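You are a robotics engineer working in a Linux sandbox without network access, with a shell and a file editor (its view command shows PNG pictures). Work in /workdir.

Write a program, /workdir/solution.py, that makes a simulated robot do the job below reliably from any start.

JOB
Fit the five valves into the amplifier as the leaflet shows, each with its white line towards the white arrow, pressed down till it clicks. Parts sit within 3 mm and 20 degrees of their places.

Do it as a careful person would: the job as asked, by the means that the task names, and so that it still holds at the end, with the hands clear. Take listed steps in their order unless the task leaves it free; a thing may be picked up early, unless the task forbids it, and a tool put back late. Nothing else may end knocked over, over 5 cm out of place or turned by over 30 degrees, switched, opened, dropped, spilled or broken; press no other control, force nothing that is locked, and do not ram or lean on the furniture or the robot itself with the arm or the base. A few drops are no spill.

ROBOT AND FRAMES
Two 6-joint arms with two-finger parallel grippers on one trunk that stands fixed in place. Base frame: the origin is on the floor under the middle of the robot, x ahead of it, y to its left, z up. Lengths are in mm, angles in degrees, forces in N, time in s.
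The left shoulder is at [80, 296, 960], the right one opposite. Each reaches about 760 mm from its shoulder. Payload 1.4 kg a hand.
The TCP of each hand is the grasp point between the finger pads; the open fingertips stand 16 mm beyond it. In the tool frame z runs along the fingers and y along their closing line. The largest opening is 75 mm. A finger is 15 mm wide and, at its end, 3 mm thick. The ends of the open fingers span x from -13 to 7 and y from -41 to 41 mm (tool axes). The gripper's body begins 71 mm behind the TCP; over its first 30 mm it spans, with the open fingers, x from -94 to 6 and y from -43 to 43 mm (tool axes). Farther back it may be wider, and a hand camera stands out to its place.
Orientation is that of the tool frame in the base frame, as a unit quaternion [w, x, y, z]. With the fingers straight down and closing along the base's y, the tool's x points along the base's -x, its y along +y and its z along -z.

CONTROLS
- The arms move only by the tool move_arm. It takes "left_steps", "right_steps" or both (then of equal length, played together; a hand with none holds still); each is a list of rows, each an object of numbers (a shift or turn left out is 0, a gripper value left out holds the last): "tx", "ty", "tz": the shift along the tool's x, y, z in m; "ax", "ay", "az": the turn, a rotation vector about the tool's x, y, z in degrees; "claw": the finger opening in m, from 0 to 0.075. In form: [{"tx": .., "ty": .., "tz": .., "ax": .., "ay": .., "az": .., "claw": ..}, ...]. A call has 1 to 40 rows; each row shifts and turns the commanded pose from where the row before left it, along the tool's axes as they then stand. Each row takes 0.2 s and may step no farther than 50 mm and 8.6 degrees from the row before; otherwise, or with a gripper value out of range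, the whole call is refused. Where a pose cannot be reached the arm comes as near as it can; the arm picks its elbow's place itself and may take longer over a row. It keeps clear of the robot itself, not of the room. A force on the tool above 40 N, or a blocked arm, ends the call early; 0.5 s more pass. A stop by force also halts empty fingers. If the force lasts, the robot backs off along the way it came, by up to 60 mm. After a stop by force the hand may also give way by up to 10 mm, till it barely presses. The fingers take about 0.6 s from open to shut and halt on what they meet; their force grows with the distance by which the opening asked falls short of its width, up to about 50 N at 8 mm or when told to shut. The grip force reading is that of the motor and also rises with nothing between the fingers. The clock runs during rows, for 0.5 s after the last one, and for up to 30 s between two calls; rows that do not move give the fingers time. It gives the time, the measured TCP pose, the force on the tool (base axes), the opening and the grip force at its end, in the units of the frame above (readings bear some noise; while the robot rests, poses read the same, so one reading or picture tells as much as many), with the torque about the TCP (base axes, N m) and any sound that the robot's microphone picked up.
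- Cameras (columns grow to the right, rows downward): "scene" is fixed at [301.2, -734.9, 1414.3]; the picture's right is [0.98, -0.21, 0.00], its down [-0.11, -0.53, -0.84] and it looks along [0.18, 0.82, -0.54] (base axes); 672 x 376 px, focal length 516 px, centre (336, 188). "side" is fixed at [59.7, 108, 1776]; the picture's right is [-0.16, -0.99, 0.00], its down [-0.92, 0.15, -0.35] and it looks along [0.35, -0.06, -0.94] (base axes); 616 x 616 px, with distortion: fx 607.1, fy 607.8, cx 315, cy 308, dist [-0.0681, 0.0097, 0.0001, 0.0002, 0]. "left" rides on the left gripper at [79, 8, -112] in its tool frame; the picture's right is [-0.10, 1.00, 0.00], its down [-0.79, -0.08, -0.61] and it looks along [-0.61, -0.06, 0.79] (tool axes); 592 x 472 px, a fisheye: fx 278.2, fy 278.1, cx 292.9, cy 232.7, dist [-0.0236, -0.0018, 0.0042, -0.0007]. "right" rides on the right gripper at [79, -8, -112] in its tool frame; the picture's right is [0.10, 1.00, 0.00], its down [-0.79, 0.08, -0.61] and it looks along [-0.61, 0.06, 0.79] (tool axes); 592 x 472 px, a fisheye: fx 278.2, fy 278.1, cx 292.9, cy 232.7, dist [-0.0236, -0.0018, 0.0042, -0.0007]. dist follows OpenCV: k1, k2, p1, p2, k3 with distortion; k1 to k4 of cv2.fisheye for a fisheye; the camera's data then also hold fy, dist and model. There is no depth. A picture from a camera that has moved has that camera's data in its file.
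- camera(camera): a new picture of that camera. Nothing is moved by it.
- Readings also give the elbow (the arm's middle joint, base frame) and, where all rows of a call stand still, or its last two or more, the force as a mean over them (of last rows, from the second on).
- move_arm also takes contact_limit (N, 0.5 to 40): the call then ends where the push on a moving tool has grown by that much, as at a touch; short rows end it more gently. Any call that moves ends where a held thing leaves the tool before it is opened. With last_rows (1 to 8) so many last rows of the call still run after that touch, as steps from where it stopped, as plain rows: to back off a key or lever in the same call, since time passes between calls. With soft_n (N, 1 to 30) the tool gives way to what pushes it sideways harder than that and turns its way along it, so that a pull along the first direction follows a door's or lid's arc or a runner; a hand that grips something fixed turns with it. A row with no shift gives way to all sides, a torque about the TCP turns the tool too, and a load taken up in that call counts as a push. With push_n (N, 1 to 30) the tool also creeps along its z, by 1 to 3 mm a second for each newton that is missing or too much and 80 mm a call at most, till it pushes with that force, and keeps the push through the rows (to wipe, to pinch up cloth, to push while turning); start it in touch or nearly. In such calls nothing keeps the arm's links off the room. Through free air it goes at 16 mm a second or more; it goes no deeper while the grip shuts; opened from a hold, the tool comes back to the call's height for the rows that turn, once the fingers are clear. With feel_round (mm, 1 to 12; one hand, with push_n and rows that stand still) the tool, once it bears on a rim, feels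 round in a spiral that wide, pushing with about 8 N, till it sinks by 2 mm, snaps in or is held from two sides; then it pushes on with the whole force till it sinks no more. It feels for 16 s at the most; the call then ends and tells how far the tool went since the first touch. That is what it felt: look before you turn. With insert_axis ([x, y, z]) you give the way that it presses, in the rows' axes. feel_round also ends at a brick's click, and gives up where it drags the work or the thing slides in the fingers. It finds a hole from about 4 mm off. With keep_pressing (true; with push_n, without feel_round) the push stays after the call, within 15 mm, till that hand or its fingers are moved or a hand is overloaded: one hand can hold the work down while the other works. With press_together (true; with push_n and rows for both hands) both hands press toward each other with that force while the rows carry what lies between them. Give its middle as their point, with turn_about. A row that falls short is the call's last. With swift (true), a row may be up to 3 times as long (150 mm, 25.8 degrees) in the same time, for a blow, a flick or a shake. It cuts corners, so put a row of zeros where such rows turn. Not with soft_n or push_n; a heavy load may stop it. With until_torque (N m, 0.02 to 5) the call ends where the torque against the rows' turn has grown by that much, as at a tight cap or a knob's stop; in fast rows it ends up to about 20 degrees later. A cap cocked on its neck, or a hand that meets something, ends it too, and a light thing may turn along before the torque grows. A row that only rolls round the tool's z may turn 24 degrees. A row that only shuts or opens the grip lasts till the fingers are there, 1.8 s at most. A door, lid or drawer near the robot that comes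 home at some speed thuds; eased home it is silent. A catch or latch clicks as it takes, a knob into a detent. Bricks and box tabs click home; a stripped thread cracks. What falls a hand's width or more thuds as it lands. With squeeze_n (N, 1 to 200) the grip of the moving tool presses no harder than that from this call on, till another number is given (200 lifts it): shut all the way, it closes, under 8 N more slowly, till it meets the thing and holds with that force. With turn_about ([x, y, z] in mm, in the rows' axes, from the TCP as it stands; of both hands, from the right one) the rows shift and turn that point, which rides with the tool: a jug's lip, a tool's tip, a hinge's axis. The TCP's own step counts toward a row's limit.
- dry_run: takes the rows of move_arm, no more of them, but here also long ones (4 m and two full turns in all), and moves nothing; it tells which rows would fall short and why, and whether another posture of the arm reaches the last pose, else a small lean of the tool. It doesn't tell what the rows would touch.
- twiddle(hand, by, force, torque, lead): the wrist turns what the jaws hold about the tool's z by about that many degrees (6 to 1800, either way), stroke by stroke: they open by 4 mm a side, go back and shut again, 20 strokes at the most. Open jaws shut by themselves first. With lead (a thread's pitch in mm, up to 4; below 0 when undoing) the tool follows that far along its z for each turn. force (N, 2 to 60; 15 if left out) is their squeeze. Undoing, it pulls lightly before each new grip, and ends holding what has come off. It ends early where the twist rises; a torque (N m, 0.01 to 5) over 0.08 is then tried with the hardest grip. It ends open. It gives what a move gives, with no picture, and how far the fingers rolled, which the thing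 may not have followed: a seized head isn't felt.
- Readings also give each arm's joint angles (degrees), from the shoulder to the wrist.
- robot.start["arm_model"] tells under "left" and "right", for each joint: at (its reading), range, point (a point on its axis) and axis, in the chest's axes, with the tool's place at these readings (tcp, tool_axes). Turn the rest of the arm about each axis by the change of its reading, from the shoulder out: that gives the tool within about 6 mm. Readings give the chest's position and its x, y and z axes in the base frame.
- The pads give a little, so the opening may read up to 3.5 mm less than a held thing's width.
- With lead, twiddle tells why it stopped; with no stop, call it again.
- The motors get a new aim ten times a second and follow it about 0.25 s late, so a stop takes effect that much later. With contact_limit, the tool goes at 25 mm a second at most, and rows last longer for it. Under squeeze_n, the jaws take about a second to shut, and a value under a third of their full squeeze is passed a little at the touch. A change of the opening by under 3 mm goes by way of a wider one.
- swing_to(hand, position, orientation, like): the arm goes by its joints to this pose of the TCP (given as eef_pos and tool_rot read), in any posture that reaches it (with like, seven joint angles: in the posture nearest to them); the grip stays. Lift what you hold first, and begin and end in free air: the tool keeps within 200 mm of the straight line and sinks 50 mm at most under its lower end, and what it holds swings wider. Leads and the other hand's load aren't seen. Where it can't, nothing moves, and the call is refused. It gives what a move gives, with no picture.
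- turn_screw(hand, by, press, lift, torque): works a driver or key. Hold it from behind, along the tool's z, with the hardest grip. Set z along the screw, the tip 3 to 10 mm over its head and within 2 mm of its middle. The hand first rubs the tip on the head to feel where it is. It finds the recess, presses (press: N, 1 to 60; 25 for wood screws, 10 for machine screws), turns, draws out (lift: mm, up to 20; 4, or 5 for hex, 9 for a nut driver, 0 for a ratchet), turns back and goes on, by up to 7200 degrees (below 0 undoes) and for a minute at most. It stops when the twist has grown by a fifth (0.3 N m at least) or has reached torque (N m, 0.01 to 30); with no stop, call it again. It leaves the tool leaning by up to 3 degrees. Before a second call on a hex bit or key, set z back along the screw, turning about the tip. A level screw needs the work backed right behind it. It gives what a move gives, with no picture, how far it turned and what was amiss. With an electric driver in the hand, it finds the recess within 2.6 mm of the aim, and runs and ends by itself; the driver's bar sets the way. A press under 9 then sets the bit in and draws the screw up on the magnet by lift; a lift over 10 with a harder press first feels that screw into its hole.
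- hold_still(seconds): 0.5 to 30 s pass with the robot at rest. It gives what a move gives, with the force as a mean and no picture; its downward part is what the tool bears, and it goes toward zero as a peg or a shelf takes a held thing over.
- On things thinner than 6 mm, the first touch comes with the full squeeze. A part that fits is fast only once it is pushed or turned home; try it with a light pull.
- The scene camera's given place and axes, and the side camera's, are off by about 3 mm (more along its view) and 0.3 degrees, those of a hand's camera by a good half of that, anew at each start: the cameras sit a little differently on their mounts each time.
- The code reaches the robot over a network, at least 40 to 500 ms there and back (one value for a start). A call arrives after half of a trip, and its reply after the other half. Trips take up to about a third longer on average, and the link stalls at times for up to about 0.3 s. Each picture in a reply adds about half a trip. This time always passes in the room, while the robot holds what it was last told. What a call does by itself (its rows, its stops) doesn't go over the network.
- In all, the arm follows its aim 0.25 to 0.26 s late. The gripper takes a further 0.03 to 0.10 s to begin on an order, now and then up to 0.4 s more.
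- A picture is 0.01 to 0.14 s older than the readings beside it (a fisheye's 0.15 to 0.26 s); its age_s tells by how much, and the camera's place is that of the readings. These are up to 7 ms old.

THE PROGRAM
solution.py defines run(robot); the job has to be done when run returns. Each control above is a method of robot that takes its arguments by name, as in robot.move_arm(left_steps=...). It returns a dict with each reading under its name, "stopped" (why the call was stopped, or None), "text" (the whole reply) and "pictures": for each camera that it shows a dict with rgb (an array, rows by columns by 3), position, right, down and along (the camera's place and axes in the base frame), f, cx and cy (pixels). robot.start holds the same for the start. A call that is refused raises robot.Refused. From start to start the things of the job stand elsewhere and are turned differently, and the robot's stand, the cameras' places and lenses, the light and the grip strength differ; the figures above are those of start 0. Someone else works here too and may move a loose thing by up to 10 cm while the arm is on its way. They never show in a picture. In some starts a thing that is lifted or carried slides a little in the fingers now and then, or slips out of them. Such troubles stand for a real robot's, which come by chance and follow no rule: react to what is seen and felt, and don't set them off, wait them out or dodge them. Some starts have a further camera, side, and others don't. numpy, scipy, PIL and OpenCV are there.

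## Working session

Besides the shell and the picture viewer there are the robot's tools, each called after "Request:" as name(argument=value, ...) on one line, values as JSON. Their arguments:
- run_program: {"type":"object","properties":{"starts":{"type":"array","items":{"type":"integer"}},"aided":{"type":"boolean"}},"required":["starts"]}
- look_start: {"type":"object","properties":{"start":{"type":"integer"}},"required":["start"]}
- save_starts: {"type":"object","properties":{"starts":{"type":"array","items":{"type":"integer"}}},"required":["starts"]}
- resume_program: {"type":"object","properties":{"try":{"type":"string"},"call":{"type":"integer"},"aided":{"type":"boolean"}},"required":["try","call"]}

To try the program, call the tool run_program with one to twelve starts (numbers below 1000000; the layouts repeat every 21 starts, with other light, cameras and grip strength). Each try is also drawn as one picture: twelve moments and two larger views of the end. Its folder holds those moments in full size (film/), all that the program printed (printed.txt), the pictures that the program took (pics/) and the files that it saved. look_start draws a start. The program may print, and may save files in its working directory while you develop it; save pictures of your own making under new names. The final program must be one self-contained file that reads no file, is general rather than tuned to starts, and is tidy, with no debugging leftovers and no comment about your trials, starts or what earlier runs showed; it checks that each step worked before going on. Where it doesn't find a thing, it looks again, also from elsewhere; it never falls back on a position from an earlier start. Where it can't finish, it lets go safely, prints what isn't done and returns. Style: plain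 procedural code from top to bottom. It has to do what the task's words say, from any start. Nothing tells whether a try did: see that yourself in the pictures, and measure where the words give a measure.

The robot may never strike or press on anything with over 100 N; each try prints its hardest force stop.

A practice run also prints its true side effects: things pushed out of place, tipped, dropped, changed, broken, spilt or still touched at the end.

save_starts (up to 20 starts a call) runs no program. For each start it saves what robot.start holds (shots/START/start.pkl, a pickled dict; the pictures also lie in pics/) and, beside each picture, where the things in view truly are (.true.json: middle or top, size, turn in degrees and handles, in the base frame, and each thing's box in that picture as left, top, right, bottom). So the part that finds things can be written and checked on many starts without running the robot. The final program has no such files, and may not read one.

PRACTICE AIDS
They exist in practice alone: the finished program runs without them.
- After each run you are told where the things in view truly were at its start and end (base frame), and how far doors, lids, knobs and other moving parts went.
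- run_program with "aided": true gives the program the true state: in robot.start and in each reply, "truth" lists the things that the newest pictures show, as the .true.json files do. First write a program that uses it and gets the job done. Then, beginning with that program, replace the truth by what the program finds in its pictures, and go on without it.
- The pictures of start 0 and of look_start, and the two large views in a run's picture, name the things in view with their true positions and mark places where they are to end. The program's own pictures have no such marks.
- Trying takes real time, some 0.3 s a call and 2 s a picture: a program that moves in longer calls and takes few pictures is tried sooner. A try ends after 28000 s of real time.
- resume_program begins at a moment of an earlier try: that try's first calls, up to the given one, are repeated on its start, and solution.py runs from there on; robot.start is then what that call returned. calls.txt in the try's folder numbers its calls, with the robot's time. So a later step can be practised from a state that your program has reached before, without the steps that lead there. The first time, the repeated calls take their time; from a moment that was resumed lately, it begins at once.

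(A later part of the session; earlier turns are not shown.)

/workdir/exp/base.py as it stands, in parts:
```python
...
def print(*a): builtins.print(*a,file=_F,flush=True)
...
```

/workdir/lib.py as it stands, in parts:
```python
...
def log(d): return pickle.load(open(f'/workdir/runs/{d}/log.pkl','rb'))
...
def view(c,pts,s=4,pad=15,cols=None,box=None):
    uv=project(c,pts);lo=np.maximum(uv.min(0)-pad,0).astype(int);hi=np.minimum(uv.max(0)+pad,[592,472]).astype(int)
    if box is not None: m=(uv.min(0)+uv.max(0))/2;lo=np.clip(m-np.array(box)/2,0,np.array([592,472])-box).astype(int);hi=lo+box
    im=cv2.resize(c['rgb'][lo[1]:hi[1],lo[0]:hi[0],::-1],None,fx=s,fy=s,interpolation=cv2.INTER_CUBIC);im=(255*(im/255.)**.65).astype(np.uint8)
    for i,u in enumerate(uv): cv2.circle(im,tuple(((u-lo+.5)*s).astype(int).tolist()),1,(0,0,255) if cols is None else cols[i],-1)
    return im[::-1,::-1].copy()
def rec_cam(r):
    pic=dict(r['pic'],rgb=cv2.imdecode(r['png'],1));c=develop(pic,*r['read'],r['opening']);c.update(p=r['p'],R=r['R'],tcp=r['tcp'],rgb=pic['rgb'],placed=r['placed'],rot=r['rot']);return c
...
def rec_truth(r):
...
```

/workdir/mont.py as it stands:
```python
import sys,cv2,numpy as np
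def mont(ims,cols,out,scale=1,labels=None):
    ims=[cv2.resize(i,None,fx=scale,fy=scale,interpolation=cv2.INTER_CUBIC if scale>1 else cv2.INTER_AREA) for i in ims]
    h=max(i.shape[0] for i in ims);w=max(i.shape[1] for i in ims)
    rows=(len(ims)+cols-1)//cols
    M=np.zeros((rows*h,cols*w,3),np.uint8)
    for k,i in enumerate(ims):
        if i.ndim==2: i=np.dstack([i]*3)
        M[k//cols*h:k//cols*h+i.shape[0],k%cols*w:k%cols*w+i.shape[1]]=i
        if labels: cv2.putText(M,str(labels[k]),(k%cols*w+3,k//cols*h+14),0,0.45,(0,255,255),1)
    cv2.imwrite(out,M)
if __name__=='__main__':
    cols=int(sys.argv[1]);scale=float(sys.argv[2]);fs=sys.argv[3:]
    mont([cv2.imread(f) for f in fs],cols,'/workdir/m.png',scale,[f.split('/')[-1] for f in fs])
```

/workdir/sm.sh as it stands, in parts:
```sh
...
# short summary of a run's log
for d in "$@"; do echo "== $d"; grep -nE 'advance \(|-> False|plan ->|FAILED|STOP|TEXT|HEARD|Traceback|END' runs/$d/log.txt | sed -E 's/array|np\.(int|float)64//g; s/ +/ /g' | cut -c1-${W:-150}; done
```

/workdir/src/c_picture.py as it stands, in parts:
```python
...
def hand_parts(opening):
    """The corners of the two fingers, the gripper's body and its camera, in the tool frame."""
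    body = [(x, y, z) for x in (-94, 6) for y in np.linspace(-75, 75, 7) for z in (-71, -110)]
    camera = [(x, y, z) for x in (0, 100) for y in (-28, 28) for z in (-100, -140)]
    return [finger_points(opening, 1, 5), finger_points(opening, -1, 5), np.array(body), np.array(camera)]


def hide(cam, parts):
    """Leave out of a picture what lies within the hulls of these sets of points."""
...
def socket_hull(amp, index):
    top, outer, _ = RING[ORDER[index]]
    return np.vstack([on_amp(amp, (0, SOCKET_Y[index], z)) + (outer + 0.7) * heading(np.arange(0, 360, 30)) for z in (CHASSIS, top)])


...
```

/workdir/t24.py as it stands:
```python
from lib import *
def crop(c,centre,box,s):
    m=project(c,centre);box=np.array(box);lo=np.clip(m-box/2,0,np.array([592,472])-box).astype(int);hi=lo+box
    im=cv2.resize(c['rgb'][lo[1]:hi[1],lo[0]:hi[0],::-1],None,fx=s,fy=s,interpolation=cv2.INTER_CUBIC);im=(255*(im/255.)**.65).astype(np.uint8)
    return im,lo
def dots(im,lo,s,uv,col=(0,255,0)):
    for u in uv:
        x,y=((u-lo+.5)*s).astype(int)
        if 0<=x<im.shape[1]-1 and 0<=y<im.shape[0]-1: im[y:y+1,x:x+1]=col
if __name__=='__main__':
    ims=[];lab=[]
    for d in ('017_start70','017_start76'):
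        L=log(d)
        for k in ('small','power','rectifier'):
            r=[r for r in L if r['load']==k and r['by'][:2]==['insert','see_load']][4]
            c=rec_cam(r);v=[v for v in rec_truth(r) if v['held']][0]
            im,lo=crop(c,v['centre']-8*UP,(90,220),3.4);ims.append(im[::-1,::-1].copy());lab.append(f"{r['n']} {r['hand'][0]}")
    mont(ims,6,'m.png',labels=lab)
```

```bash
cd /workdir && for s in 220 221 226 210 215 216; do echo "== $s"; grep -nE 'advance \(|insert (left|right)|-> False|FAILED|STOP|TEXT|HEARD|Traceback|END|ln -?1[5-8][0-9] .*dyaw -?1[5-8][0-9]' runs/028_start$s/log.txt | sed -E 's/array|np\.(int|float)64//g; s/ +/ /g' | awk '/ insert (left|right) 2/{p=1} p' | cut -c1-110 | head -${N:-26}; done
```

```text
== 220
248: 594.6 insert right 2 [-1. 0.1 0. ]
259: 623.4 load [-1.3 1. 4.6] ax [-0.9 -0.1] ln 179 [0.48, 0.48] g [40.9 0.5 59.6] w 27.3 err [ 1.3 -0.3 -0.7]
260: 623.4 land -> False
261: 623.4 insert -> False
262: 623.4 advance -> False
285: 734.0 advance ('power', ([ 520. , -230.5, 759.1])) 2
304: 791.4 plan_insert right 2
306: 791.4 insert right 2 [-1. 0.1 0. ]
323: 830.2 load [-0.9 0.2 -1.8] ax [-0.3 -0.1] ln 179 [0.57, 0.56] g [48. 0.8 56.7] w 27.4 err [ 0.2 0. -0.1] 
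324: 830.2 land -> False
325: 830.2 insert -> False
326: 830.2 advance -> False
349: 936.5 advance ('power', ([ 530.1, -150. , 757.2])) 2
372:1000.6 plan_insert right 2
374:1000.6 insert right 2 [-1. 0.1 0. ]
388:1033.0 load [-0.2 0. 0.4] ax [-0.3 0.8] ln 177 [0.59, 0.59] g [41.3 0.2 59.3] w 27.4 err [ 0.8 -0.4 -0.9] 
389:1033.0 land -> False
390:1033.0 insert -> False
391:1033.0 advance -> False
414:1141.5 advance ('power', ([529.2, 293.9, 761.2])) 2
442:1242.6 advance ('power', ([498.1, -72.9, 760. ])) 2
463:1296.9 plan_insert right 2
465:1296.9 insert right 2 [-1. 0.1 0. ]
488:1345.5 load [-0.2 0.1 -1.6] ax [ 0.4 -0.3] ln 177 [0.48, 0.48] g [46.9 2.3 58.3] w 27.8 err [ 0.4 -0.1 -1.
489:1345.5 land -> False
490:1345.5 insert -> False
== 221
223: 576.9 insert right 2 [-1. 0. 0.]
244: 618.5 load [-0.3 -0.1 -8.1] ax [0.7 0.7] ln -180 [0.49, 0.49] g [48.1 1.7 56.4] w 27.6 err [ 1.5 0.3 -1.4
245: 618.5 STOP stopped in row 16 (right hand): the arm was blocked; the commanded pose is now the measured on
246: 618.5 HEARD snap
247: 618.5 TEXT move_arm right hand out of reach, approached as far as the arm can: row 15 (row 15: joint 4 at
249: 626.1 TEXT move_arm stops so far: 1
251: 627.8 HEARD pop
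252: 630.5 HEARD crash, thud
257: 656.1 sits_home -> False
258: 656.1 insert -> False
259: 656.1 advance -> False
285: 877.0 advance ('power', ([507.2, 295.7, 763. ])) 2
307: 953.7 plan_insert left 2
316: 986.4 advance ('power', ([521.1, -61.1, 760. ])) 2
340:1042.2 plan_insert right 2
342:1042.2 insert right 2 [-1. 0. 0.]
353:1069.1 load [-2.6 0.9 -0.9] ax [ 0.7 -0.3] ln 180 [0.39, 0.39] g [44.7 0.3 55.4] w 28.1 err [ 1.2 -0.3 -1.
354:1069.1 land -> False
355:1069.1 insert -> False
356:1069.1 advance -> False
393:1336.1 advance ('power', ([ 519.8, -217.9, 761.2])) 2
412:1405.8 plan_insert right 2
414:1405.8 insert right 2 [-1. 0. 0.]
435:1445.4 load [-0.4 -0.2 -8.4] ax [0.8 0.4] ln 178 [0.42, 0.42] g [46.5 0.6 56.3] w 27.5 err [ 1.5 0. -1.7] 
436:1445.4 TEXT move_arm right hand out of reach, approached as far as the arm can: row 13 (row 13: joint 4 at
438:1451.4 TEXT move_arm stops so far: 1
== 226
147: 348.0 insert right 2 [-1. -0. 0.]
155: 368.0 load [-0.6 0.2 9. ] ax [ 0. -0.2] ln -180 [0.45, 0.45] g [39.1 0.9 73.8] w 27.6 err [ 1.7 0.1 -1.3]
156: 368.0 land -> False
157: 368.0 insert -> False
158: 368.0 advance -> False
181: 470.9 advance ('power', ([ 419.7, -166.5, 761.4])) 2
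200: 524.9 plan_insert right 2
202: 524.9 insert right 2 [-1. -0. 0.]
213: 551.1 load [-1.5 -0.6 -0.8] ax [-0.3 -0.2] ln -180 [0.47, 0.47] g [35.7 0.2 61.8] w 27.1 err [ 0.5 0.2 -1
214: 551.1 land -> False
215: 551.1 insert -> False
216: 551.1 advance -> False
239: 653.3 advance ('power', ([422.8, -87.7, 760.9])) 2
260: 717.4 plan_insert right 2
262: 717.4 insert right 2 [-1. -0.1 0. ]
276: 748.0 load [-0.7 0.3 -0.2] ax [-0.1 -0.1] ln -177 [0.44, 0.44] g [35.3 0.2 62.7] w 27.4 err [ 1.5 0.2 -1.
277: 748.0 land -> False
278: 748.0 insert -> False
279: 748.0 advance -> False
302: 851.8 advance ('power', ([328.3, 233.3, 760.9])) 2
328: 934.7 plan_insert right 2
330: 934.7 insert right 2 [-1. -0. 0.]
354: 974.2 load [-0.8 -0.1 -6.5] ax [0.1 0.3] ln -179 [0.57, 0.57] g [50.2 0.9 50.1] w 27.9 err [-0.4 0.1 0.2]
355: 974.2 TEXT move_arm right hand out of reach, approached as far as the arm can: row 17 (row 17: joint 6 at
364: 981.2 land -> False
365: 981.2 insert -> False
== 210
371: 910.4 insert right 2 [-1. -0. 0.]
395: 954.7 load [-0. 0.2 -6.7] ax [ 0. -0.2] ln -180 [0.47, 0.47] g [36.8 -0.4 58.5] w 27.0 err [ 0.3 0.1 -0. 
396: 954.7 TEXT move_arm right hand out of reach, approached as far as the arm can: row 15 (row 15: joint 4, 6
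405: 962.3 land -> False
406: 962.3 insert -> False
407: 962.3 advance -> False
410: 968.6 TEXT move_arm left hand out of reach, approached as far as the arm can: row 1 (row 1: the arm would
411: 969.5 TEXT move_arm right hand out of reach, approached as far as the arm can: row 1 (row 1: the arm woul
417: 977.1 TEXT move_arm right hand out of reach, approached as far as the arm can: row 11 (row 11: the arm wo
418: 980.0 put_down -> False
420: 981.0 TEXT move_arm right hand out of reach, approached as far as the arm can: row 7 (row 7: joint 4 at i
421: 983.4 put_down -> False
424: 993.1 HEARD thud
425: 995.2 TEXT move_arm right hand out of reach, approached as far as the arm can: row 3 (row 3: joint 4 at i
427:1008.0 TEXT move_arm right hand out of reach, approached as far as the arm can: row 1 (row 1: joint 4 at i
436:1060.2 advance ('power', ([ 437.5, -195.2, 772.4])) 2
452:1112.1 STOP stopped in row 6 (right hand): the held thing left the tool; the commanded pose is now the mea
453:1112.1 TEXT move_arm stopped in row 6 (right hand): the held thing left the tool; the commanded pose is no
454:1114.4 pick_up -> False
455:1114.4 advance -> False
468:1176.8 advance ('power', ([ 434. , -199.9, 771.4])) 2
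492:1260.8 advance ('power', ([ 390.2, -175.5, 776.5])) 2
520:1339.9 advance ('power', ([ 423.4, -139.5, 760. ])) 2
544:1383.5 plan_insert right 2
546:1383.5 insert right 2 [-1. -0. 0.]
557:1410.4 load [-1.5 -0.2 5.4] ax [-0.2 0.1] ln 180 [0.43, 0.43] g [35.8 0.2 64.9] w 27.6 err [ 0.7 -0.1 -0.9
== 215
160: 373.6 insert right 2 [-1. -0. 0.]
171: 397.2 load [ 0.2 0.4 -0.5] ax [-0. 0.2] ln -180 [0.48, 0.48] g [35.1 0.4 66. ] w 27.5 err [ 1.4 0.5 -0.8]
172: 397.2 land -> False
173: 397.2 insert -> False
174: 397.2 advance -> False
197: 493.0 advance ('power', ([ 420.5, -210. , 762.5])) 2
216: 544.1 plan_insert right 2
218: 544.1 insert right 2 [-1. -0. 0.]
229: 568.6 load [ 0.6 -1. -1.5] ax [ 0.1 -0.1] ln 180 [0.46, 0.45] g [34.5 0.1 63.5] w 27.5 err [ 0.9 -0.1 -0.
230: 568.6 land -> False
231: 568.6 insert -> False
232: 568.6 advance -> False
255: 666.1 advance ('power', ([ 417.5, -133.3, 757.8])) 2
276: 728.6 plan_insert right 2
278: 728.6 insert right 2 [-1. -0. 0.]
299: 763.5 load [-0.2 0. -7.9] ax [-1.3 -0.8] ln 179 [0.47, 0.47] g [44.1 -1.4 62.3] w 28.0 err [ 1. 0.4 -1.2]
300: 763.5 TEXT move_arm right hand out of reach, approached as far as the arm can: row 13 (row 13: joint 4, 6
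309: 770.2 land -> False
310: 770.2 insert -> False
311: 770.2 advance -> False
334: 873.0 advance ('power', ([545.6, 270.9, 761.2])) 2
353: 930.1 plan_insert left 2
362: 962.6 advance ('power', ([415.7, -49.7, 760.7])) 2
386:1015.7 plan_insert right 2
388:1015.7 insert right 2 [-1. 0. 0.]
396:1035.2 load [-2.6 0.8 6. ] ax [-0. 0.1] ln 178 [0.47, 0.47] g [28.5 -0.7 66.2] w 27.5 err [ 1.7 -0. -1.3] 
== 216
169: 374.0 insert left 2 [-1. 0. 0.]
193: 417.0 load [-0.2 -0.1 -7.4] ax [-0.3 -1. ] ln 180 [0.44, 0.43] g [49.9 1.3 53.5] w 27.3 err [ 0.9 0.1 -0.
194: 417.0 TEXT move_arm left hand out of reach, approached as far as the arm can: row 9 (row 9: the arm can't
203: 423.5 land -> False
204: 423.5 insert -> False
205: 423.5 advance -> False
212: 435.5 TEXT move_arm left hand out of reach, approached as far as the arm can: row 4 (row 4: joint 4 at it
213: 440.5 put_down -> False
231: 539.1 advance ('power', ([421.8, 127.8, 781.8])) 2
238: 573.8 advance -> False
250: 638.5 advance ('power', ([447.1, -28. , 777.5])) 2
257: 674.6 advance -> False
269: 741.6 advance ('power', ([420.9, 127. , 780.7])) 2
276: 779.8 advance -> False
288: 845.6 advance ('power', ([446.2, -27.2, 777.1])) 2
295: 883.9 advance -> False
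307: 950.9 advance ('power', ([421.5, 128.8, 781.9])) 2
314: 985.3 advance -> False
326:1050.7 advance ('power', ([445.9, -28.1, 777.2])) 2
333:1084.2 advance -> False
345:1150.1 advance ('power', ([421. , 129.1, 780.9])) 2
358:1202.1 advance -> False
370:1256.8 advance ('power', ([427.5, 129.7, 774.6])) 2
377:1289.3 advance -> False
380:1299.3 fill_socket -> False
381:1306.1 END real 1707 [([-0.1, -0.7, 1. , 0.9, 0.2, 3.6, 1.1, -1.6, 2.9]), ([ 0.7, 0.1, -0.6, 2. , 2. , 0.1
```

```bash
cd /workdir && cat > t67.py <<'E'
import re,glob,numpy as np
for run in ('026','028'):
    rows=[]
    for f in glob.glob(f'runs/{run}_*/log.txt'):
        for l in open(f):
            m=re.search(r' load \[(.*?)\] ax \[(.*?)\] ln (\S+) \[(.*?)\] g .* w (\S+) err \[(.*?)\] tilt (\d+) z (\d+) dyaw (\S+)',l)
            if m:
                f3=np.array(m[1].split(),float);e=np.array(m[6].split(),float)
                if np.hypot(*f3[:2])<4 and -3<f3[2]<8 and abs(float(m[9]))<30: rows.append([float(m[5]),*e,float(m[9])])
    A=np.array(rows)
    for lo,hi in ((0,24),(24,33),(33,60)):
        B=A[(A[:,0]>lo)&(A[:,0]<hi)];print(run,lo,len(B),B[:,1:].mean(0).round(2),B[:,1:].std(0).round(2),np.abs(B[:,4]).max())
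E
python3 t67.py; sed -n 212,240p runs/028_start216/log.txt | sed -E 's/array|np\.(int|float)64//g; s/ +/ /g' | cut -c1-230
```

```text
026 0 62 [ 0.72 -0.16 -0.49 -0.45] [0.75 0.63 0.56 2.24] 7.0
026 24 60 [ 1.09  0.07 -0.92 -0.42] [0.62 0.37 0.42 0.92] 3.0
026 33 31 [ 1.33  0.16 -1.41  0.1 ] [0.77 0.37 0.47 0.69] 1.0
028 0 108 [ 0.12  0.21 -0.15  0.33] [3.94 0.66 1.53 2.38] 10.0
028 24 130 [ 1.1   0.05 -0.93 -0.49] [0.55 0.37 0.42 1.  ] 3.0
028 33 32 [ 1.85  0.12 -1.09 -0.41] [0.87 0.55 1.21 1.25] 4.0
 435.5 TEXT move_arm left hand out of reach, approached as far as the arm can: row 4 (row 4: joint 4 at its end (1 is at the shoulder); short by 21.0 mm and 1.0 degrees)
 440.5 put_down -> False
 440.5 put_down left [466.2 -40.4 765.3] [-0.2 0.3 0.9] [-0.4 -0.9 0.2]
 446.5 pic 87 l [451.9 -27.2 859. ] 
 446.5 load [-105.7 -0.3 -34.4] ax [-10.5 15.5] ln 64 [0.59, 0.59] g [49.7 2. 52.5] w 27.2 err [ 4.6 -4.1 3.9] tilt 18 z 779 dyaw -1
 450.8 pic 88 l [446.1 -22. 846.5] reg15 q0.57 s0.89 [-4.5 3.6 -2.7] [ 0.6 0.7 -0. ]
 450.8 load [-112.3 6.4 -47.4] ax [-10. 14.4] ln 65 [0.61, 0.61] g [49.6 2.2 52.5] w 27.2 err [-0.7 -1.2 1.3] tilt 18 z 769 dyaw -1
 455.1 touch_down left 44
 469.9 let_go left 63.6
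 480.2 free_hand right
 482.1 amp_in_place
 497.3 pic 89 r [502.1 -57.2 945.9] reg35 q0.69 s1.00 [-0.3 2.6 1.3] [-0.1 0.2 0.2]
 497.3 survey
 510.1 pic 90 l [491.3 218. 992.3] 
 514.3 pic 91 l [484.8 363.5 988.5] 
 519.1 pic 92 l [327.8 409.7 993.3] 
 525.6 pic 93 l [325.5 162.4 991.4] 
 539.1 pic 94 r [340.3 -46.2 989.4] 
 539.1 VALVES [('re', [538.0, 310.0, 817.0], 's'), ('po', [416.0, 3.0, 777.0], 'L'), ('po', [423.0, 84.0, 782.0], 'L')] {'xy': ([432., 258.]), 'yaw': -4}
 539.1 advance ('power', ([421.8, 127.8, 781.8])) 2
 539.1 inspect left ('power', ([421.8, 127.8, 781.8])) -30.7
 573.8 pic 95 l [395. 101.8 873.3] 
 573.8 see po [421.8 129.9 777.5] [ 2.4 -57.2] [0.5] True err [-2.5 3.5 0.5] tilt 92 z 754 dyaw 95
 573.8 see po [450.1 -23.2 775.4] [-41.7 39.2] [0.46] False err [ 2. 0.7 -2.2] tilt 92 z 755 dyaw -97
 573.8 plan ('power', ([421.8, 129.9, 777.5])) ..
 573.8 plan -> [inf, None, None, None]
 573.8 advance -> False
 573.8 free_hand left
 581.9 free_hand right
```

```bash
cd /workdir && cat > t68.py <<'E'
import re,glob,numpy as np,sys
for f in sorted(glob.glob(f'runs/{sys.argv[1]}_*/log.txt')):
    for i,l in enumerate(open(f)):
        m=re.search(r' load \[(.*?)\] ax \[(.*?)\] ln (\S+) \[(.*?)\] g .* w (\S+) err \[(.*?)\] tilt (\d+) z (\d+) dyaw (\S+)',l)
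        if m:
            f3=np.array(m[1].split(),float);e=np.array(m[6].split(),float)
            if np.hypot(*f3[:2])<4 and -12<f3[2]<8 and abs(float(m[9]))<30 and (np.abs(e-(1,0,-.8)).max()>2.2 or abs(float(m[9]))>6): print(f[5:17],i+1,re.sub(r'\s+',' ',l)[:170])
E
python3 t68.py 028; echo; python3 t68.py 026
```

```text
028_start210 63  212.9 load [-1.4 1. 2.1] ax [7.3 1. ] ln 1 [0.29, 0.32] g [24.7 -0.4 42.8] w 19.8 err [ 4.5 0.5 -4.2] tilt 0 z 826 dyaw -2 
028_start210 90  253.2 load [-2.7 0.5 6.9] ax [0.9 0.6] ln -1 [0.27, 0.29] g [25.2 -1.8 30.6] w 20.1 err [-7.9 -1.4 6.9] tilt 7 z 819 dyaw -3 
028_start210 114  292.7 load [ 0.8 -0.3 -1.6] ax [-3.2 -2. ] ln 1 [0.29, 0.29] g [36.1 1. 26.2] w 20.1 err [-22.6 3.3 6.4] tilt 9 z 811 dyaw 9 
028_start210 117  296.7 load [ 1.1 -0.7 -1.6] ax [-3.3 -2. ] ln 2 [0.27, 0.27] g [36.1 1.1 27.4] w 20.1 err [-21.3 2.9 5.3] tilt 9 z 811 dyaw 10 
028_start210 120  300.7 load [ 0.6 -0. -1.9] ax [-2.4 -3.5] ln 1 [0.26, 0.26] g [38. 2. 30.1] w 20.1 err [-21.4 3.9 2.1] tilt 9 z 815 dyaw 9 
028_start210 301  741.3 load [-1.6 -1.2 4. ] ax [-1.5 -0.7] ln -2 [0.34, 0.34] g [22.7 -0.5 41.4] w 19.8 err [-2.1 -0.5 2. ] tilt 3 z 821 dyaw 1 
028_start210 413  970.4 load [ 0.9 1.4 -11.6] ax [ -2.1 -12.1] ln -103 [0.45, 0.46] g [44.5 0.1 54.6] w 27.0 err [ 3.5 -1.7 -3.9] tilt 11 z 812 dyaw 0 
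028_start211 57  191.4 load [-2.8 0.9 7.6] ax [-4.1 -1.1] ln 1 [0.23, 0.24] g [22. -1.6 34.5] w 19.7 err [-6.5 -1.6 8.5] tilt 8 z 817 dyaw -2 
028_start211 164  352.4 load [1.1 0. 0.3] ax [-2.7 1.4] ln 7 [0.35, 0.35] g [23.8 0.6 38. ] w 19.6 err [ 1. 0.7 -0.8] tilt 2 z 820 dyaw 7 
028_start212 1691 4867.5 load [ 0.6 -1.2 0.5] ax [0.8 1.6] ln -1 [0.44, 0.44] g [46.1 0. 60.4] w 40.7 err [ 3.6 0.3 -2.3] tilt 3 z 825 dyaw -1 
028_start213 912 2382.4 load [ 1.7 -1.6 -0.3] ax [-24.2 -7. ] ln -118 [0.45, 0.46] g [50.4 -1.2 55.9] w 41.1 err [2.3 0.6 3.4] tilt 29 z 808 dyaw 4 
028_start213 915 2385.7 load [-2.9 -0.9 4.8] ax [-21.4 -5.8] ln -116 [0.49, 0.5] g [49.7 -1.6 56.8] w 41.1 err [1.3 2.4 2.8] tilt 26 z 814 dyaw 1 
028_start219 64  212.3 load [-0.5 0.2 -3.5] ax [-0.3 -0.9] ln 0 [0.25, 0.24] g [24.6 0.9 38.1] w 20.0 err [-1.4 -0.3 0.5] tilt 1 z 816 dyaw -1 

026_start172 143  378.9 load [-0.7 -0.4 -4.5] ax [2.3 1.1] ln 0 [0.43, 0.43] g [26. 0.5 45.6] w 19.9 err [0.7 0.1 2.5] tilt 1 z 813 dyaw 0 
026_start196 66  239.2 load [ 1.6 0.3 -6.9] ax [-3.1 0.1] ln -0 [0.36, 0.46] g [25.1 -1. 44. ] w 19.7 err [ 1.4 0.3 -7. ] tilt 2 z 820 dyaw -1 
026_start196 75  249.6 load [ 2. 0.3 -7.8] ax [-2.5 0.5] ln -0 [0.47, 0.47] g [22.2 -1.4 40.6] w 19.7 err [ 1.1 -0.4 -3.8] tilt 1 z 816 dyaw -1 
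026_start196 119  339.0 load [ 1.4 -0.7 -6.9] ax [-3.6 1.6] ln 2 [0.37, 0.44] g [30. -0.7 42.9] w 20.1 err [-0. 1.1 -6. ] tilt 2 z 819 dyaw 6 
026_start201 113  318.1 load [ 3.1 1.1 -7.1] ax [-6.8 -7.1] ln 1 [0.3, 0.42] g [35.9 -0.6 34.1] w 19.2 err [ 1.1 -0.4 -6.5] tilt 4 z 819 dyaw -2 
026_start201 128  341.7 load [-1.6 -0.6 6.5] ax [-2.5 -2.8] ln -1 [0.36, 0.36] g [33.4 -0.9 25.7] w 19.2 err [-1.5 -3. 0.4] tilt 2 z 825 dyaw -3 
026_start202 58  229.4 load [ -0.9 -0.4 -11.3] ax [0.9 1.1] ln -1 [0.32, 0.36] g [25.2 -0.6 50.6] w 19.9 err [ 0.8 0.2 -10.3] tilt 2 z 818 dyaw -4 
026_start203 101  317.2 load [ 0.7 -0.3 -7.4] ax [ 1.1 -1.3] ln 3 [0.3, 0.37] g [25.8 -0.9 45.8] w 19.9 err [ 2.6 -1. -7.4] tilt 2 z 819 dyaw 7 
026_start206 110  291.0 load [-0.7 0.2 5.7] ax [1.8 0.9] ln 6 [0.36, 0.36] g [33.9 -1.9 33.7] w 19.5 err [ 1.4 0.7 -0.3] tilt 0 z 826 dyaw 7 
026_start206 113  294.3 load [-1. 0.5 -0.1] ax [1.5 1.1] ln 6 [0.3, 0.3] g [34. -2.4 33.4] w 19.5 err [ 1. 1. -1.1] tilt 1 z 820 dyaw 7 
```

```bash
cd /workdir && sed -n 40,135p runs/028_start210/log.txt | grep -v ' pic ' | sed -E 's/array|np\.(int|float)64//g; s/ +/ /g' | cut -c1-170; echo; sed -n 36,75p runs/028_start211/log.txt | grep -v ' pic ' | sed -E 's/array|np\.(int|float)64//g; s/ +/ /g' | cut -c1-170
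```

```text
 173.5 see sm [396.2 143.9 785.8] [-0.2 -0.4] [0.52] True err [3.6 2.8 4.8] tilt 0 z 781 dyaw -2
 177.2 see sm [395.8 143.9 785.6] [ 0.4 -0.3] [0.53] True err [3.4 2.8 4.6] tilt 0 z 781 dyaw -2
 185.0 load [-123.8 187.1 -1. ] ax [0.3 0.1] ln 27 [0.57, 0.57] g [23. -1.4 39.7] w 19.8 err [4.1 1.5 6. ] tilt 1 z 813 dyaw -2
 185.0 plan_staging right ..
 185.0 plan_staging -> [9.1, '[417.5 -55.7 760. ]', '[-1. 0.2 0. ]']
 185.0 plan_insert right 0
 185.0 plan_insert -> [0.4, '[-1. -0. 0.]']
 185.0 insert right 0 [-1. -0. 0.]
 197.6 land right [522.3 -43.7 820. ] [-1. -0. 0.]
 197.6 load [-2.6 0.5 20.5] ax [0.8 0.2] ln -0 [0.38, 0.38] g [23.4 -1. 39.2] w 19.8 err [ 0.1 -0.3 -0.5] tilt 0 z 841 dyaw -2
 203.4 load [ 1.6 2.5 11.1] ax [-0.2 -0.2] ln 1 [0.37, 0.36] g [23.1 -0.6 40.2] w 19.8 err [ 0.9 -0.7 -0.9] tilt 1 z 832 dyaw -2
 208.3 load [-1.5 1.6 7.1] ax [-0.1 -0.2] ln 1 [0.31, 0.31] g [24. -1. 38.6] w 19.8 err [-0.2 -0.5 -0.9] tilt 1 z 827 dyaw -2
 212.9 load [-1.4 1. 2.1] ax [7.3 1. ] ln 1 [0.29, 0.32] g [24.7 -0.4 42.8] w 19.8 err [ 4.5 0.5 -4.2] tilt 0 z 826 dyaw -2
 216.4 load [-3.4 0.2 8.6] ax [2.5 0.7] ln 1 [0.35, 0.36] g [24.2 -1. 39.6] w 19.8 err [ 0.1 -0.4 -1.4] tilt 0 z 830 dyaw -2
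 221.7 load [-0.2 -3.5 6.6] ax [-4.5 -0.7] ln -1 [0.31, 0.32] g [24.7 -0.6 39. ] w 19.8 err [ 0.8 -0.7 -0.5] tilt 7 z 826 dyaw -2
 227.0 load [ 3. 6.5 12. ] ax [-3.5 -0.5] ln 0 [0.32, 0.3] g [22.8 -0.9 39.5] w 19.8 err [ 0.7 -0.8 -0.1] tilt 3 z 832 dyaw -3
 231.9 load [-0.6 0.5 3.5] ax [2.7 0.6] ln 1 [0.32, 0.33] g [24. -0.9 39.5] w 19.8 err [ 1.1 -0.2 -1.6] tilt 1 z 825 dyaw -1
 235.7 load [-0.6 -0.2 -0.5] ax [3.1 0.7] ln 1 [0.32, 0.32] g [24.5 -1.1 39.1] w 20.1 err [ 0.3 0.2 -1.5] tilt 2 z 820 dyaw -2
 239.4 load [-2.2 -0.7 8.9] ax [1.1 0.6] ln 1 [0.34, 0.34] g [24.8 -1.3 36.5] w 20.1 err [-2.4 -0.4 0.9] tilt 2 z 828 dyaw -2
 244.4 load [-0.4 -2.5 8.6] ax [-3.2 -0.5] ln 0 [0.33, 0.33] g [25.4 -0.8 34.4] w 20.1 err [-4.7 -0.7 2.6] tilt 2 z 826 dyaw -1
 247.9 load [-0. 2. 9.9] ax [-5.4 -0.4] ln -1 [0.32, 0.33] g [23.5 -1.2 32.3] w 20.1 err [-6.3 -1.3 4.7] tilt 2 z 824 dyaw -2
 253.2 load [-2.7 0.5 6.9] ax [0.9 0.6] ln -1 [0.27, 0.29] g [25.2 -1.8 30.6] w 20.1 err [-7.9 -1.4 6.9] tilt 7 z 819 dyaw -3
 258.2 load [-0.2 1. 10.2] ax [-5.2 -0.4] ln -1 [0.31, 0.31] g [23.2 -1.5 27.9] w 20.1 err [-9.4 -2.3 10.1] tilt 7 z 819 dyaw -3
 263.7 load [-2.1 1.4 10.7] ax [0.5 0.3] ln 11 [0.31, 0.3] g [27.7 -0.1 26. ] w 20.1 err [-12.5 -0.6 10.7] tilt 10 z 819 dyaw 8
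 269.6 load [-1. 3.3 11.4] ax [-0.1 -0.3] ln 1 [0.29, 0.29] g [29.4 -0.2 24.6] w 20.1 err [-14.7 1.9 11.4] tilt 9 z 818 dyaw 9
 274.5 load [-0.6 3.6 12. ] ax [-0.4 -0.5] ln 2 [0.27, 0.27] g [31.1 -0.2 22.3] w 20.1 err [-17.5 3. 12. ] tilt 9 z 818 dyaw 10
 279.3 load [-1.6 1.9 10.3] ax [-0.1 -1.2] ln 2 [0.29, 0.28] g [33.7 0.6 22.8] w 20.1 err [-19.4 2.9 11.3] tilt 9 z 818 dyaw 10
 284.2 load [-0.7 -1.5 8.7] ax [-0.7 -1.7] ln 2 [0.29, 0.29] g [34.5 0.5 23.1] w 20.1 err [-19.9 3.3 9.7] tilt 9 z 817 dyaw 10
 288.3 load [ 0.4 -1. 9.1] ax [-2.2 -1. ] ln 2 [0.28, 0.28] g [35. 0.9 24.7] w 20.1 err [-21.5 3.1 17. ] tilt 10 z 811 dyaw 10
 292.7 load [ 0.8 -0.3 -1.6] ax [-3.2 -2. ] ln 1 [0.29, 0.29] g [36.1 1. 26.2] w 20.1 err [-22.6 3.3 6.4] tilt 9 z 811 dyaw 9
 296.7 load [ 1.1 -0.7 -1.6] ax [-3.3 -2. ] ln 2 [0.27, 0.27] g [36.1 1.1 27.4] w 20.1 err [-21.3 2.9 5.3] tilt 9 z 811 dyaw 10
 300.7 load [ 0.6 -0. -1.9] ax [-2.4 -3.5] ln 1 [0.26, 0.26] g [38. 2. 30.1] w 20.1 err [-21.4 3.9 2.1] tilt 9 z 815 dyaw 9
 304.7 load [ 0.5 -1.1 8.9] ax [-2.3 -2.9] ln 2 [0.25, 0.25] g [37.1 1.1 27.5] w 20.1 err [-21.4 3.1 4.9] tilt 8 z 823 dyaw 10
 310.4 LOAD FAILED [-15.2 -8.7 9.7] ax [-0. 0.1] ln -0 [0.15, 0.28] g [37.1 1.1 27.5] w 20.1 err [-21.1 4.2 5.7] tilt 10 z 822 dyaw 10
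 310.4 land -> False
 310.4 insert -> False
 310.4 advance -> False
 310.4 free_hand left
 314.0 free_hand right
 323.6 load [-10.9 -19.8 31.9] ax [9.4 0.6] ln -10 [0.25, 0.46] g [23.3 0.1 38.3] w 20.1 err [-0.4 0.7 0.5] tilt 11 z 849 dyaw 0
 323.6 plan_staging right ..
 323.6 plan_staging -> [9.6, '[417.5 -55.7 760. ]', '[-1. 0.1 0. ]']

 158.0 see sm [370. 131.9 786.5] [-0. -0.6] [0.5] True err [-1.6 -1.7 5.5] tilt 0 z 781 dyaw -1
 161.4 see sm [370.4 132.9 787.6] [-0.1 -0.8] [0.51] True err [-1.2 -0.8 6.6] tilt 0 z 781 dyaw -1
 168.6 load [-141.5 134.9 -3.2] ax [ 0.1 -1.1] ln 25 [0.55, 0.56] g [24.2 -1. 42.8] w 19.7 err [-0.7 -0.2 7.8] tilt 0 z 809 dyaw 0
 168.6 plan_staging right ..
 168.6 plan_staging -> [10.3, '[406.3 -14.9 760. ]', '[-1. -0.1 0. ]']
 168.6 plan_insert right 0
 168.6 plan_insert -> [1.4, '[-1. 0. 0.]']
 168.6 insert right 0 [-1. 0. 0.]
 181.9 land right [511.3 -5.3 820. ] [-1. 0. 0.]
 181.9 load [ 2.6 -4.7 26.3] ax [1. 0.4] ln -1 [0.33, 0.33] g [23.9 -1.5 43.3] w 19.7 err [ 1.4 -0.6 -0.7] tilt 1 z 847 dyaw -1
 186.8 load [-3.5 -2.4 17.8] ax [-7.6 -1.1] ln -2 [0.3, 0.32] g [23.7 -2.5 36.3] w 19.7 err [-5.9 -1.9 5.5] tilt 0 z 832 dyaw -3
 191.4 load [-2.8 0.9 7.6] ax [-4.1 -1.1] ln 1 [0.23, 0.24] g [22. -1.6 34.5] w 19.7 err [-6.5 -1.6 8.5] tilt 8 z 817 dyaw -2
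 196.3 load [-23.4 -11.5 5.9] ax [ 4. -0.1] ln 4 [0.28, 0.28] g [26.2 -0.6 31.6] w 19.7 err [-10.1 -1.5 10.8] tilt 12 z 813 dyaw 3
 200.9 load [-6. -6.6 9.7] ax [0.7 0.2] ln 2 [0.23, 0.23] g [25.9 -0.9 33.3] w 19.7 err [-8.3 -0.5 8.7] tilt 8 z 820 dyaw 5
 205.4 load [-6.8 -5.6 16.7] ax [-1.8 0.1] ln -9 [0.27, 0.27] g [25.9 -2.7 30.6] w 19.7 err [-10.3 -2.6 10.7] tilt 7 z 824 dyaw -6
 210.2 load [-4.4 -1.8 9.2] ax [-1.7 -0.3] ln 4 [0.24, 0.25] g [24.6 -2.1 32.5] w 19.8 err [-9. -3. 10.1] tilt 8 z 818 dyaw -2
 214.2 load [-4.2 -1.9 8.7] ax [-2.3 0.4] ln 6 [0.24, 0.24] g [24.3 -2.3 32.9] w 19.8 err [-9. -2.7 9.7] tilt 8 z 818 dyaw 0
 218.2 load [-3.6 -1.6 8.9] ax [-3.4 -0. ] ln 6 [0.25, 0.25] g [23.6 -2.2 32.9] w 19.7 err [-9. -2.6 9.9] tilt 8 z 818 dyaw 0
```

```bash
cd /workdir && cat t61.py; sed -n 46,92p runs/028_start210/log.txt | grep ' pic ' | cut -c1-120 | head -24; sed -n 46,60p runs/028_start211/log.txt | grep ' pic ' | cut -c1-120
```

```text
from t24 import *
import sys
# stereo pair crops with the fit that the program kept (own picture n, other n+1)
d=sys.argv[1];L=log(d);ims=[];lab=[]
for n in map(int,sys.argv[2:]):
    r=L[n];nx=next(x for x in L[n+1:] if x['hand']==r['hand']);f,a,l=nx['grasp'];f=r['tcp']+r['rot']@f;a=r['rot']@a;k=r['load']
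    for q in (r,L[n+1]):
        c=rec_cam(q);z=np.linalg.norm(c['p']-f)/150;box=np.array((110,170) if k=='small' else (140,224))/z;s=360/box[0]
        im,lo=crop(c,r['tcp']-25*UP,box.astype(int),s)
        P,_,sh=body_edges(c,k,f[None],a[None],1.5);dots(im,lo,s,project(c,P[0]));dots(im,lo,s,project(c,P[0])+1/s)
        ims.append(cv2.resize(im[::-1,::-1].copy(),(360,556)));lab.append(f"{q['n']}")
mont(ims,4,'m.png',labels=lab)
 197.6     pic 20 l [514.5 103.5 952.2] reg35 q0.64 s0.64 [1.4 3.8 2.7] [-0.   0.8  0. ]
 197.6      pic 21 r [520.3 -42.3 886.2] reg35 q0.72 s0.98 [-1.8 -0.4 -3.8] [-0.   0.1  0.1]
 197.6      pic 22 l [514.4 104.2 952.7] reg15 q0.65 s0.59 [-0.1  0.7  0.5] [0.  0.1 0.1]
 203.4      pic 23 r [522.9 -41.  877.4] reg15 q0.71 s0.96 [-0.5  1.   0.2] [ 0.  -0.1  0. ]
 203.4      pic 24 l [514.8 104.7 952.9] reg15 q0.67 s0.47 [0.5 0.8 0. ] [0.  0.3 0.1]
 208.3      pic 25 r [521.4 -41.5 872.6] reg15 q0.69 s0.95 [-0.   0.2  0.2] [ 0.1 -0.   0.1]
 208.3      pic 26 l [515.2 105.4 953.8] reg15 q0.66 s0.42 [ 0.4 -0.2  1.5] [ 0.2  0.1 -0.1]
 212.9      pic 27 r [520.5 -42.5 871.5] reg15 q0.71 s0.95 [-0.2  0.5 -0.2] [-0.  -0.1  0. ]
 212.9      pic 28 l [515.6 106.8 955.2] reg15 q0.68 s0.41 [0.4 1.4 0.6] [0.1 0.2 0. ]
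 216.4      pic 29 r [519.7 -42.6 875. ] reg15 q0.71 s0.96 [-0.5 -0.3 -0.6] [-0.1  0.1  0. ]
 216.4      pic 30 l [515.5 105.4 953.9] reg15 q0.66 s0.41 [ 0.3 -1.5 -0.7] [-0.1 -0.1 -0. ]
 221.7      pic 31 r [518.  -47.2 872.5] reg15 q0.68 s0.96 [ 1.  -2.1  1.5] [-0.1 -0.  -0.1]
 221.7      pic 32 l [515.8 105.3 953.6] reg15 q0.65 s0.40 [ 0.3 -0.  -0.3] [-0.   0.1  0. ]
 227.0      pic 33 r [522.5 -36.9 877.5] reg15 q0.70 s0.95 [-0.8  3.2 -0.3] [ 0.2 -0.1  0.1]
 227.0      pic 34 l [515.5 105.4 953.3] reg15 q0.65 s0.45 [-0.4  0.   0.2] [-0.1 -0.   0.1]
 231.9      pic 35 r [522.9 -42.2 869.7] reg15 q0.72 s0.95 [-0.1 -0.3 -0.7] [-0.2  0.1  0.1]
 231.9      pic 36 l [515.3 106.7 954.6] reg15 q0.67 s0.41 [-0.5  0.8  0.3] [ 0.2 -0.1 -0.1]
 235.7      pic 37 r [523.4 -42.7 865.6] reg15 q0.71 s0.92 [-0.2 -0.1  0.2] [ 0.   0.1 -0.1]
 235.7      pic 38 l [516.  107.9 955.2] reg15 q0.68 s0.36 [0.7 1.2 0.6] [ 0.   0.1 -0. ]
 239.4      pic 39 r [523.3 -43.  872.9] reg15 q0.70 s0.96 [ 0.6 -0.2 -0.4] [ 0.1 -0.2  0.1]
 239.4      pic 40 l [515.2 107.1 954.6] reg15 q0.64 s0.44 [-0.8 -0.8 -0.5] [-0.  -0.   0.1]
 244.4      pic 41 r [524.4 -45.6 871.3] reg15 q0.69 s0.95 [ 0.4 -2.3  1. ] [ 0.1  0.1 -0.1]
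 244.4      pic 42 l [515.2 106.4 954.1] reg15 q0.67 s0.46 [ 0.4 -0.7 -0. ] [-0.2 -0.2  0. ]
 247.9      pic 43 r [526.4 -40.2 869.6] reg15 q0.70 s0.95 [-0.5  3.1  0.5] [-0.  -0.2  0.2]
 181.9     pic 18 l [505.3 149.  954.4] reg35 q0.59 s0.77 [5.8 8.  1. ] [0.1 0.1 0.3]
 181.9      pic 19 r [513.3  -8.6 895.8] reg35 q0.69 s0.96 [ 0.4 -1.8 -2.1] [ 0.   0.4 -0.1]
 181.9      pic 20 l [505.7 149.  954.4] reg15 q0.59 s0.75 [ 0.4  0.  -0.1] [ 0.   0.1 -0. ]
 186.8      pic 21 r [509.8  -5.2 881.1] reg15 q0.68 s0.94 [-0.   0.6  1. ] [ 0.   0.1 -0. ]
 186.8      pic 22 l [505.6 148.1 953.7] reg15 q0.65 s0.55 [-0.5 -0.8 -0.7] [0.2 0.3 0. ]
 191.4      pic 23 r [515.7  -1.6 867.8] reg15 q0.66 s0.87 [-2.5 -0.3 -1.1] [-0.1 -0.1  0.2]
 191.4      pic 24 l [504.9 147.3 953.1] reg15 q0.57 s0.49 [-0.2 -0.9  0.7] [-0.1 -0.4  0. ]
 196.3      pic 25 r [503.  -13.8 864. ] reg15 q0.68 s0.91 [-0.2 -0.8 -2.3] [-0.2  0.3 -0.2]
 196.3      pic 26 l [505.9 148.2 954.1] reg15 q0.58 s0.44 [1.4 0.9 1.5] [ 0.3  0.3 -0.4]
```

```bash
cd /workdir && cat > t69.py <<'E'
from lib import *
# stereo crops, with the clear mask drawn
d=sys.argv[1];L=log(d);ims=[];lab=[]
for n in map(int,sys.argv[2:]):
    r=L[n];k=r['load'];v=min([v for v in rec_truth(r) if v['kind']==k],key=lambda v:np.linalg.norm(v['centre']-r['tcp']))
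    for q in (r,L[n+1]):
        c=rec_cam(q)
        if q is not r: hide(c,[p@r['rot'].T+r['tcp'] for p in hand_parts(r['opening'])])
        hide(c,[socket_hull(r['amp'],r['filled'])])
        rgb=c['rgb'].copy();e=(c['clear']>0.5).astype(np.uint8);edge=e!=cv2.erode(e,np.ones((2,2)));rgb[edge]=(255,0,0);c['rgb']=rgb
        z=np.linalg.norm(c['p']-v['centre'])/150;box=(np.array((150,190))/z).astype(int)
        im=view(c,v['centre'][None],s=4,box=box);ims.append(cv2.resize(im,(400,506)));lab.append(str(q['n']))
mont(ims,4,'m.png',labels=lab)
E
python3 t69.py 028_start210 23 27 41 49
```

```text
(no output)
```

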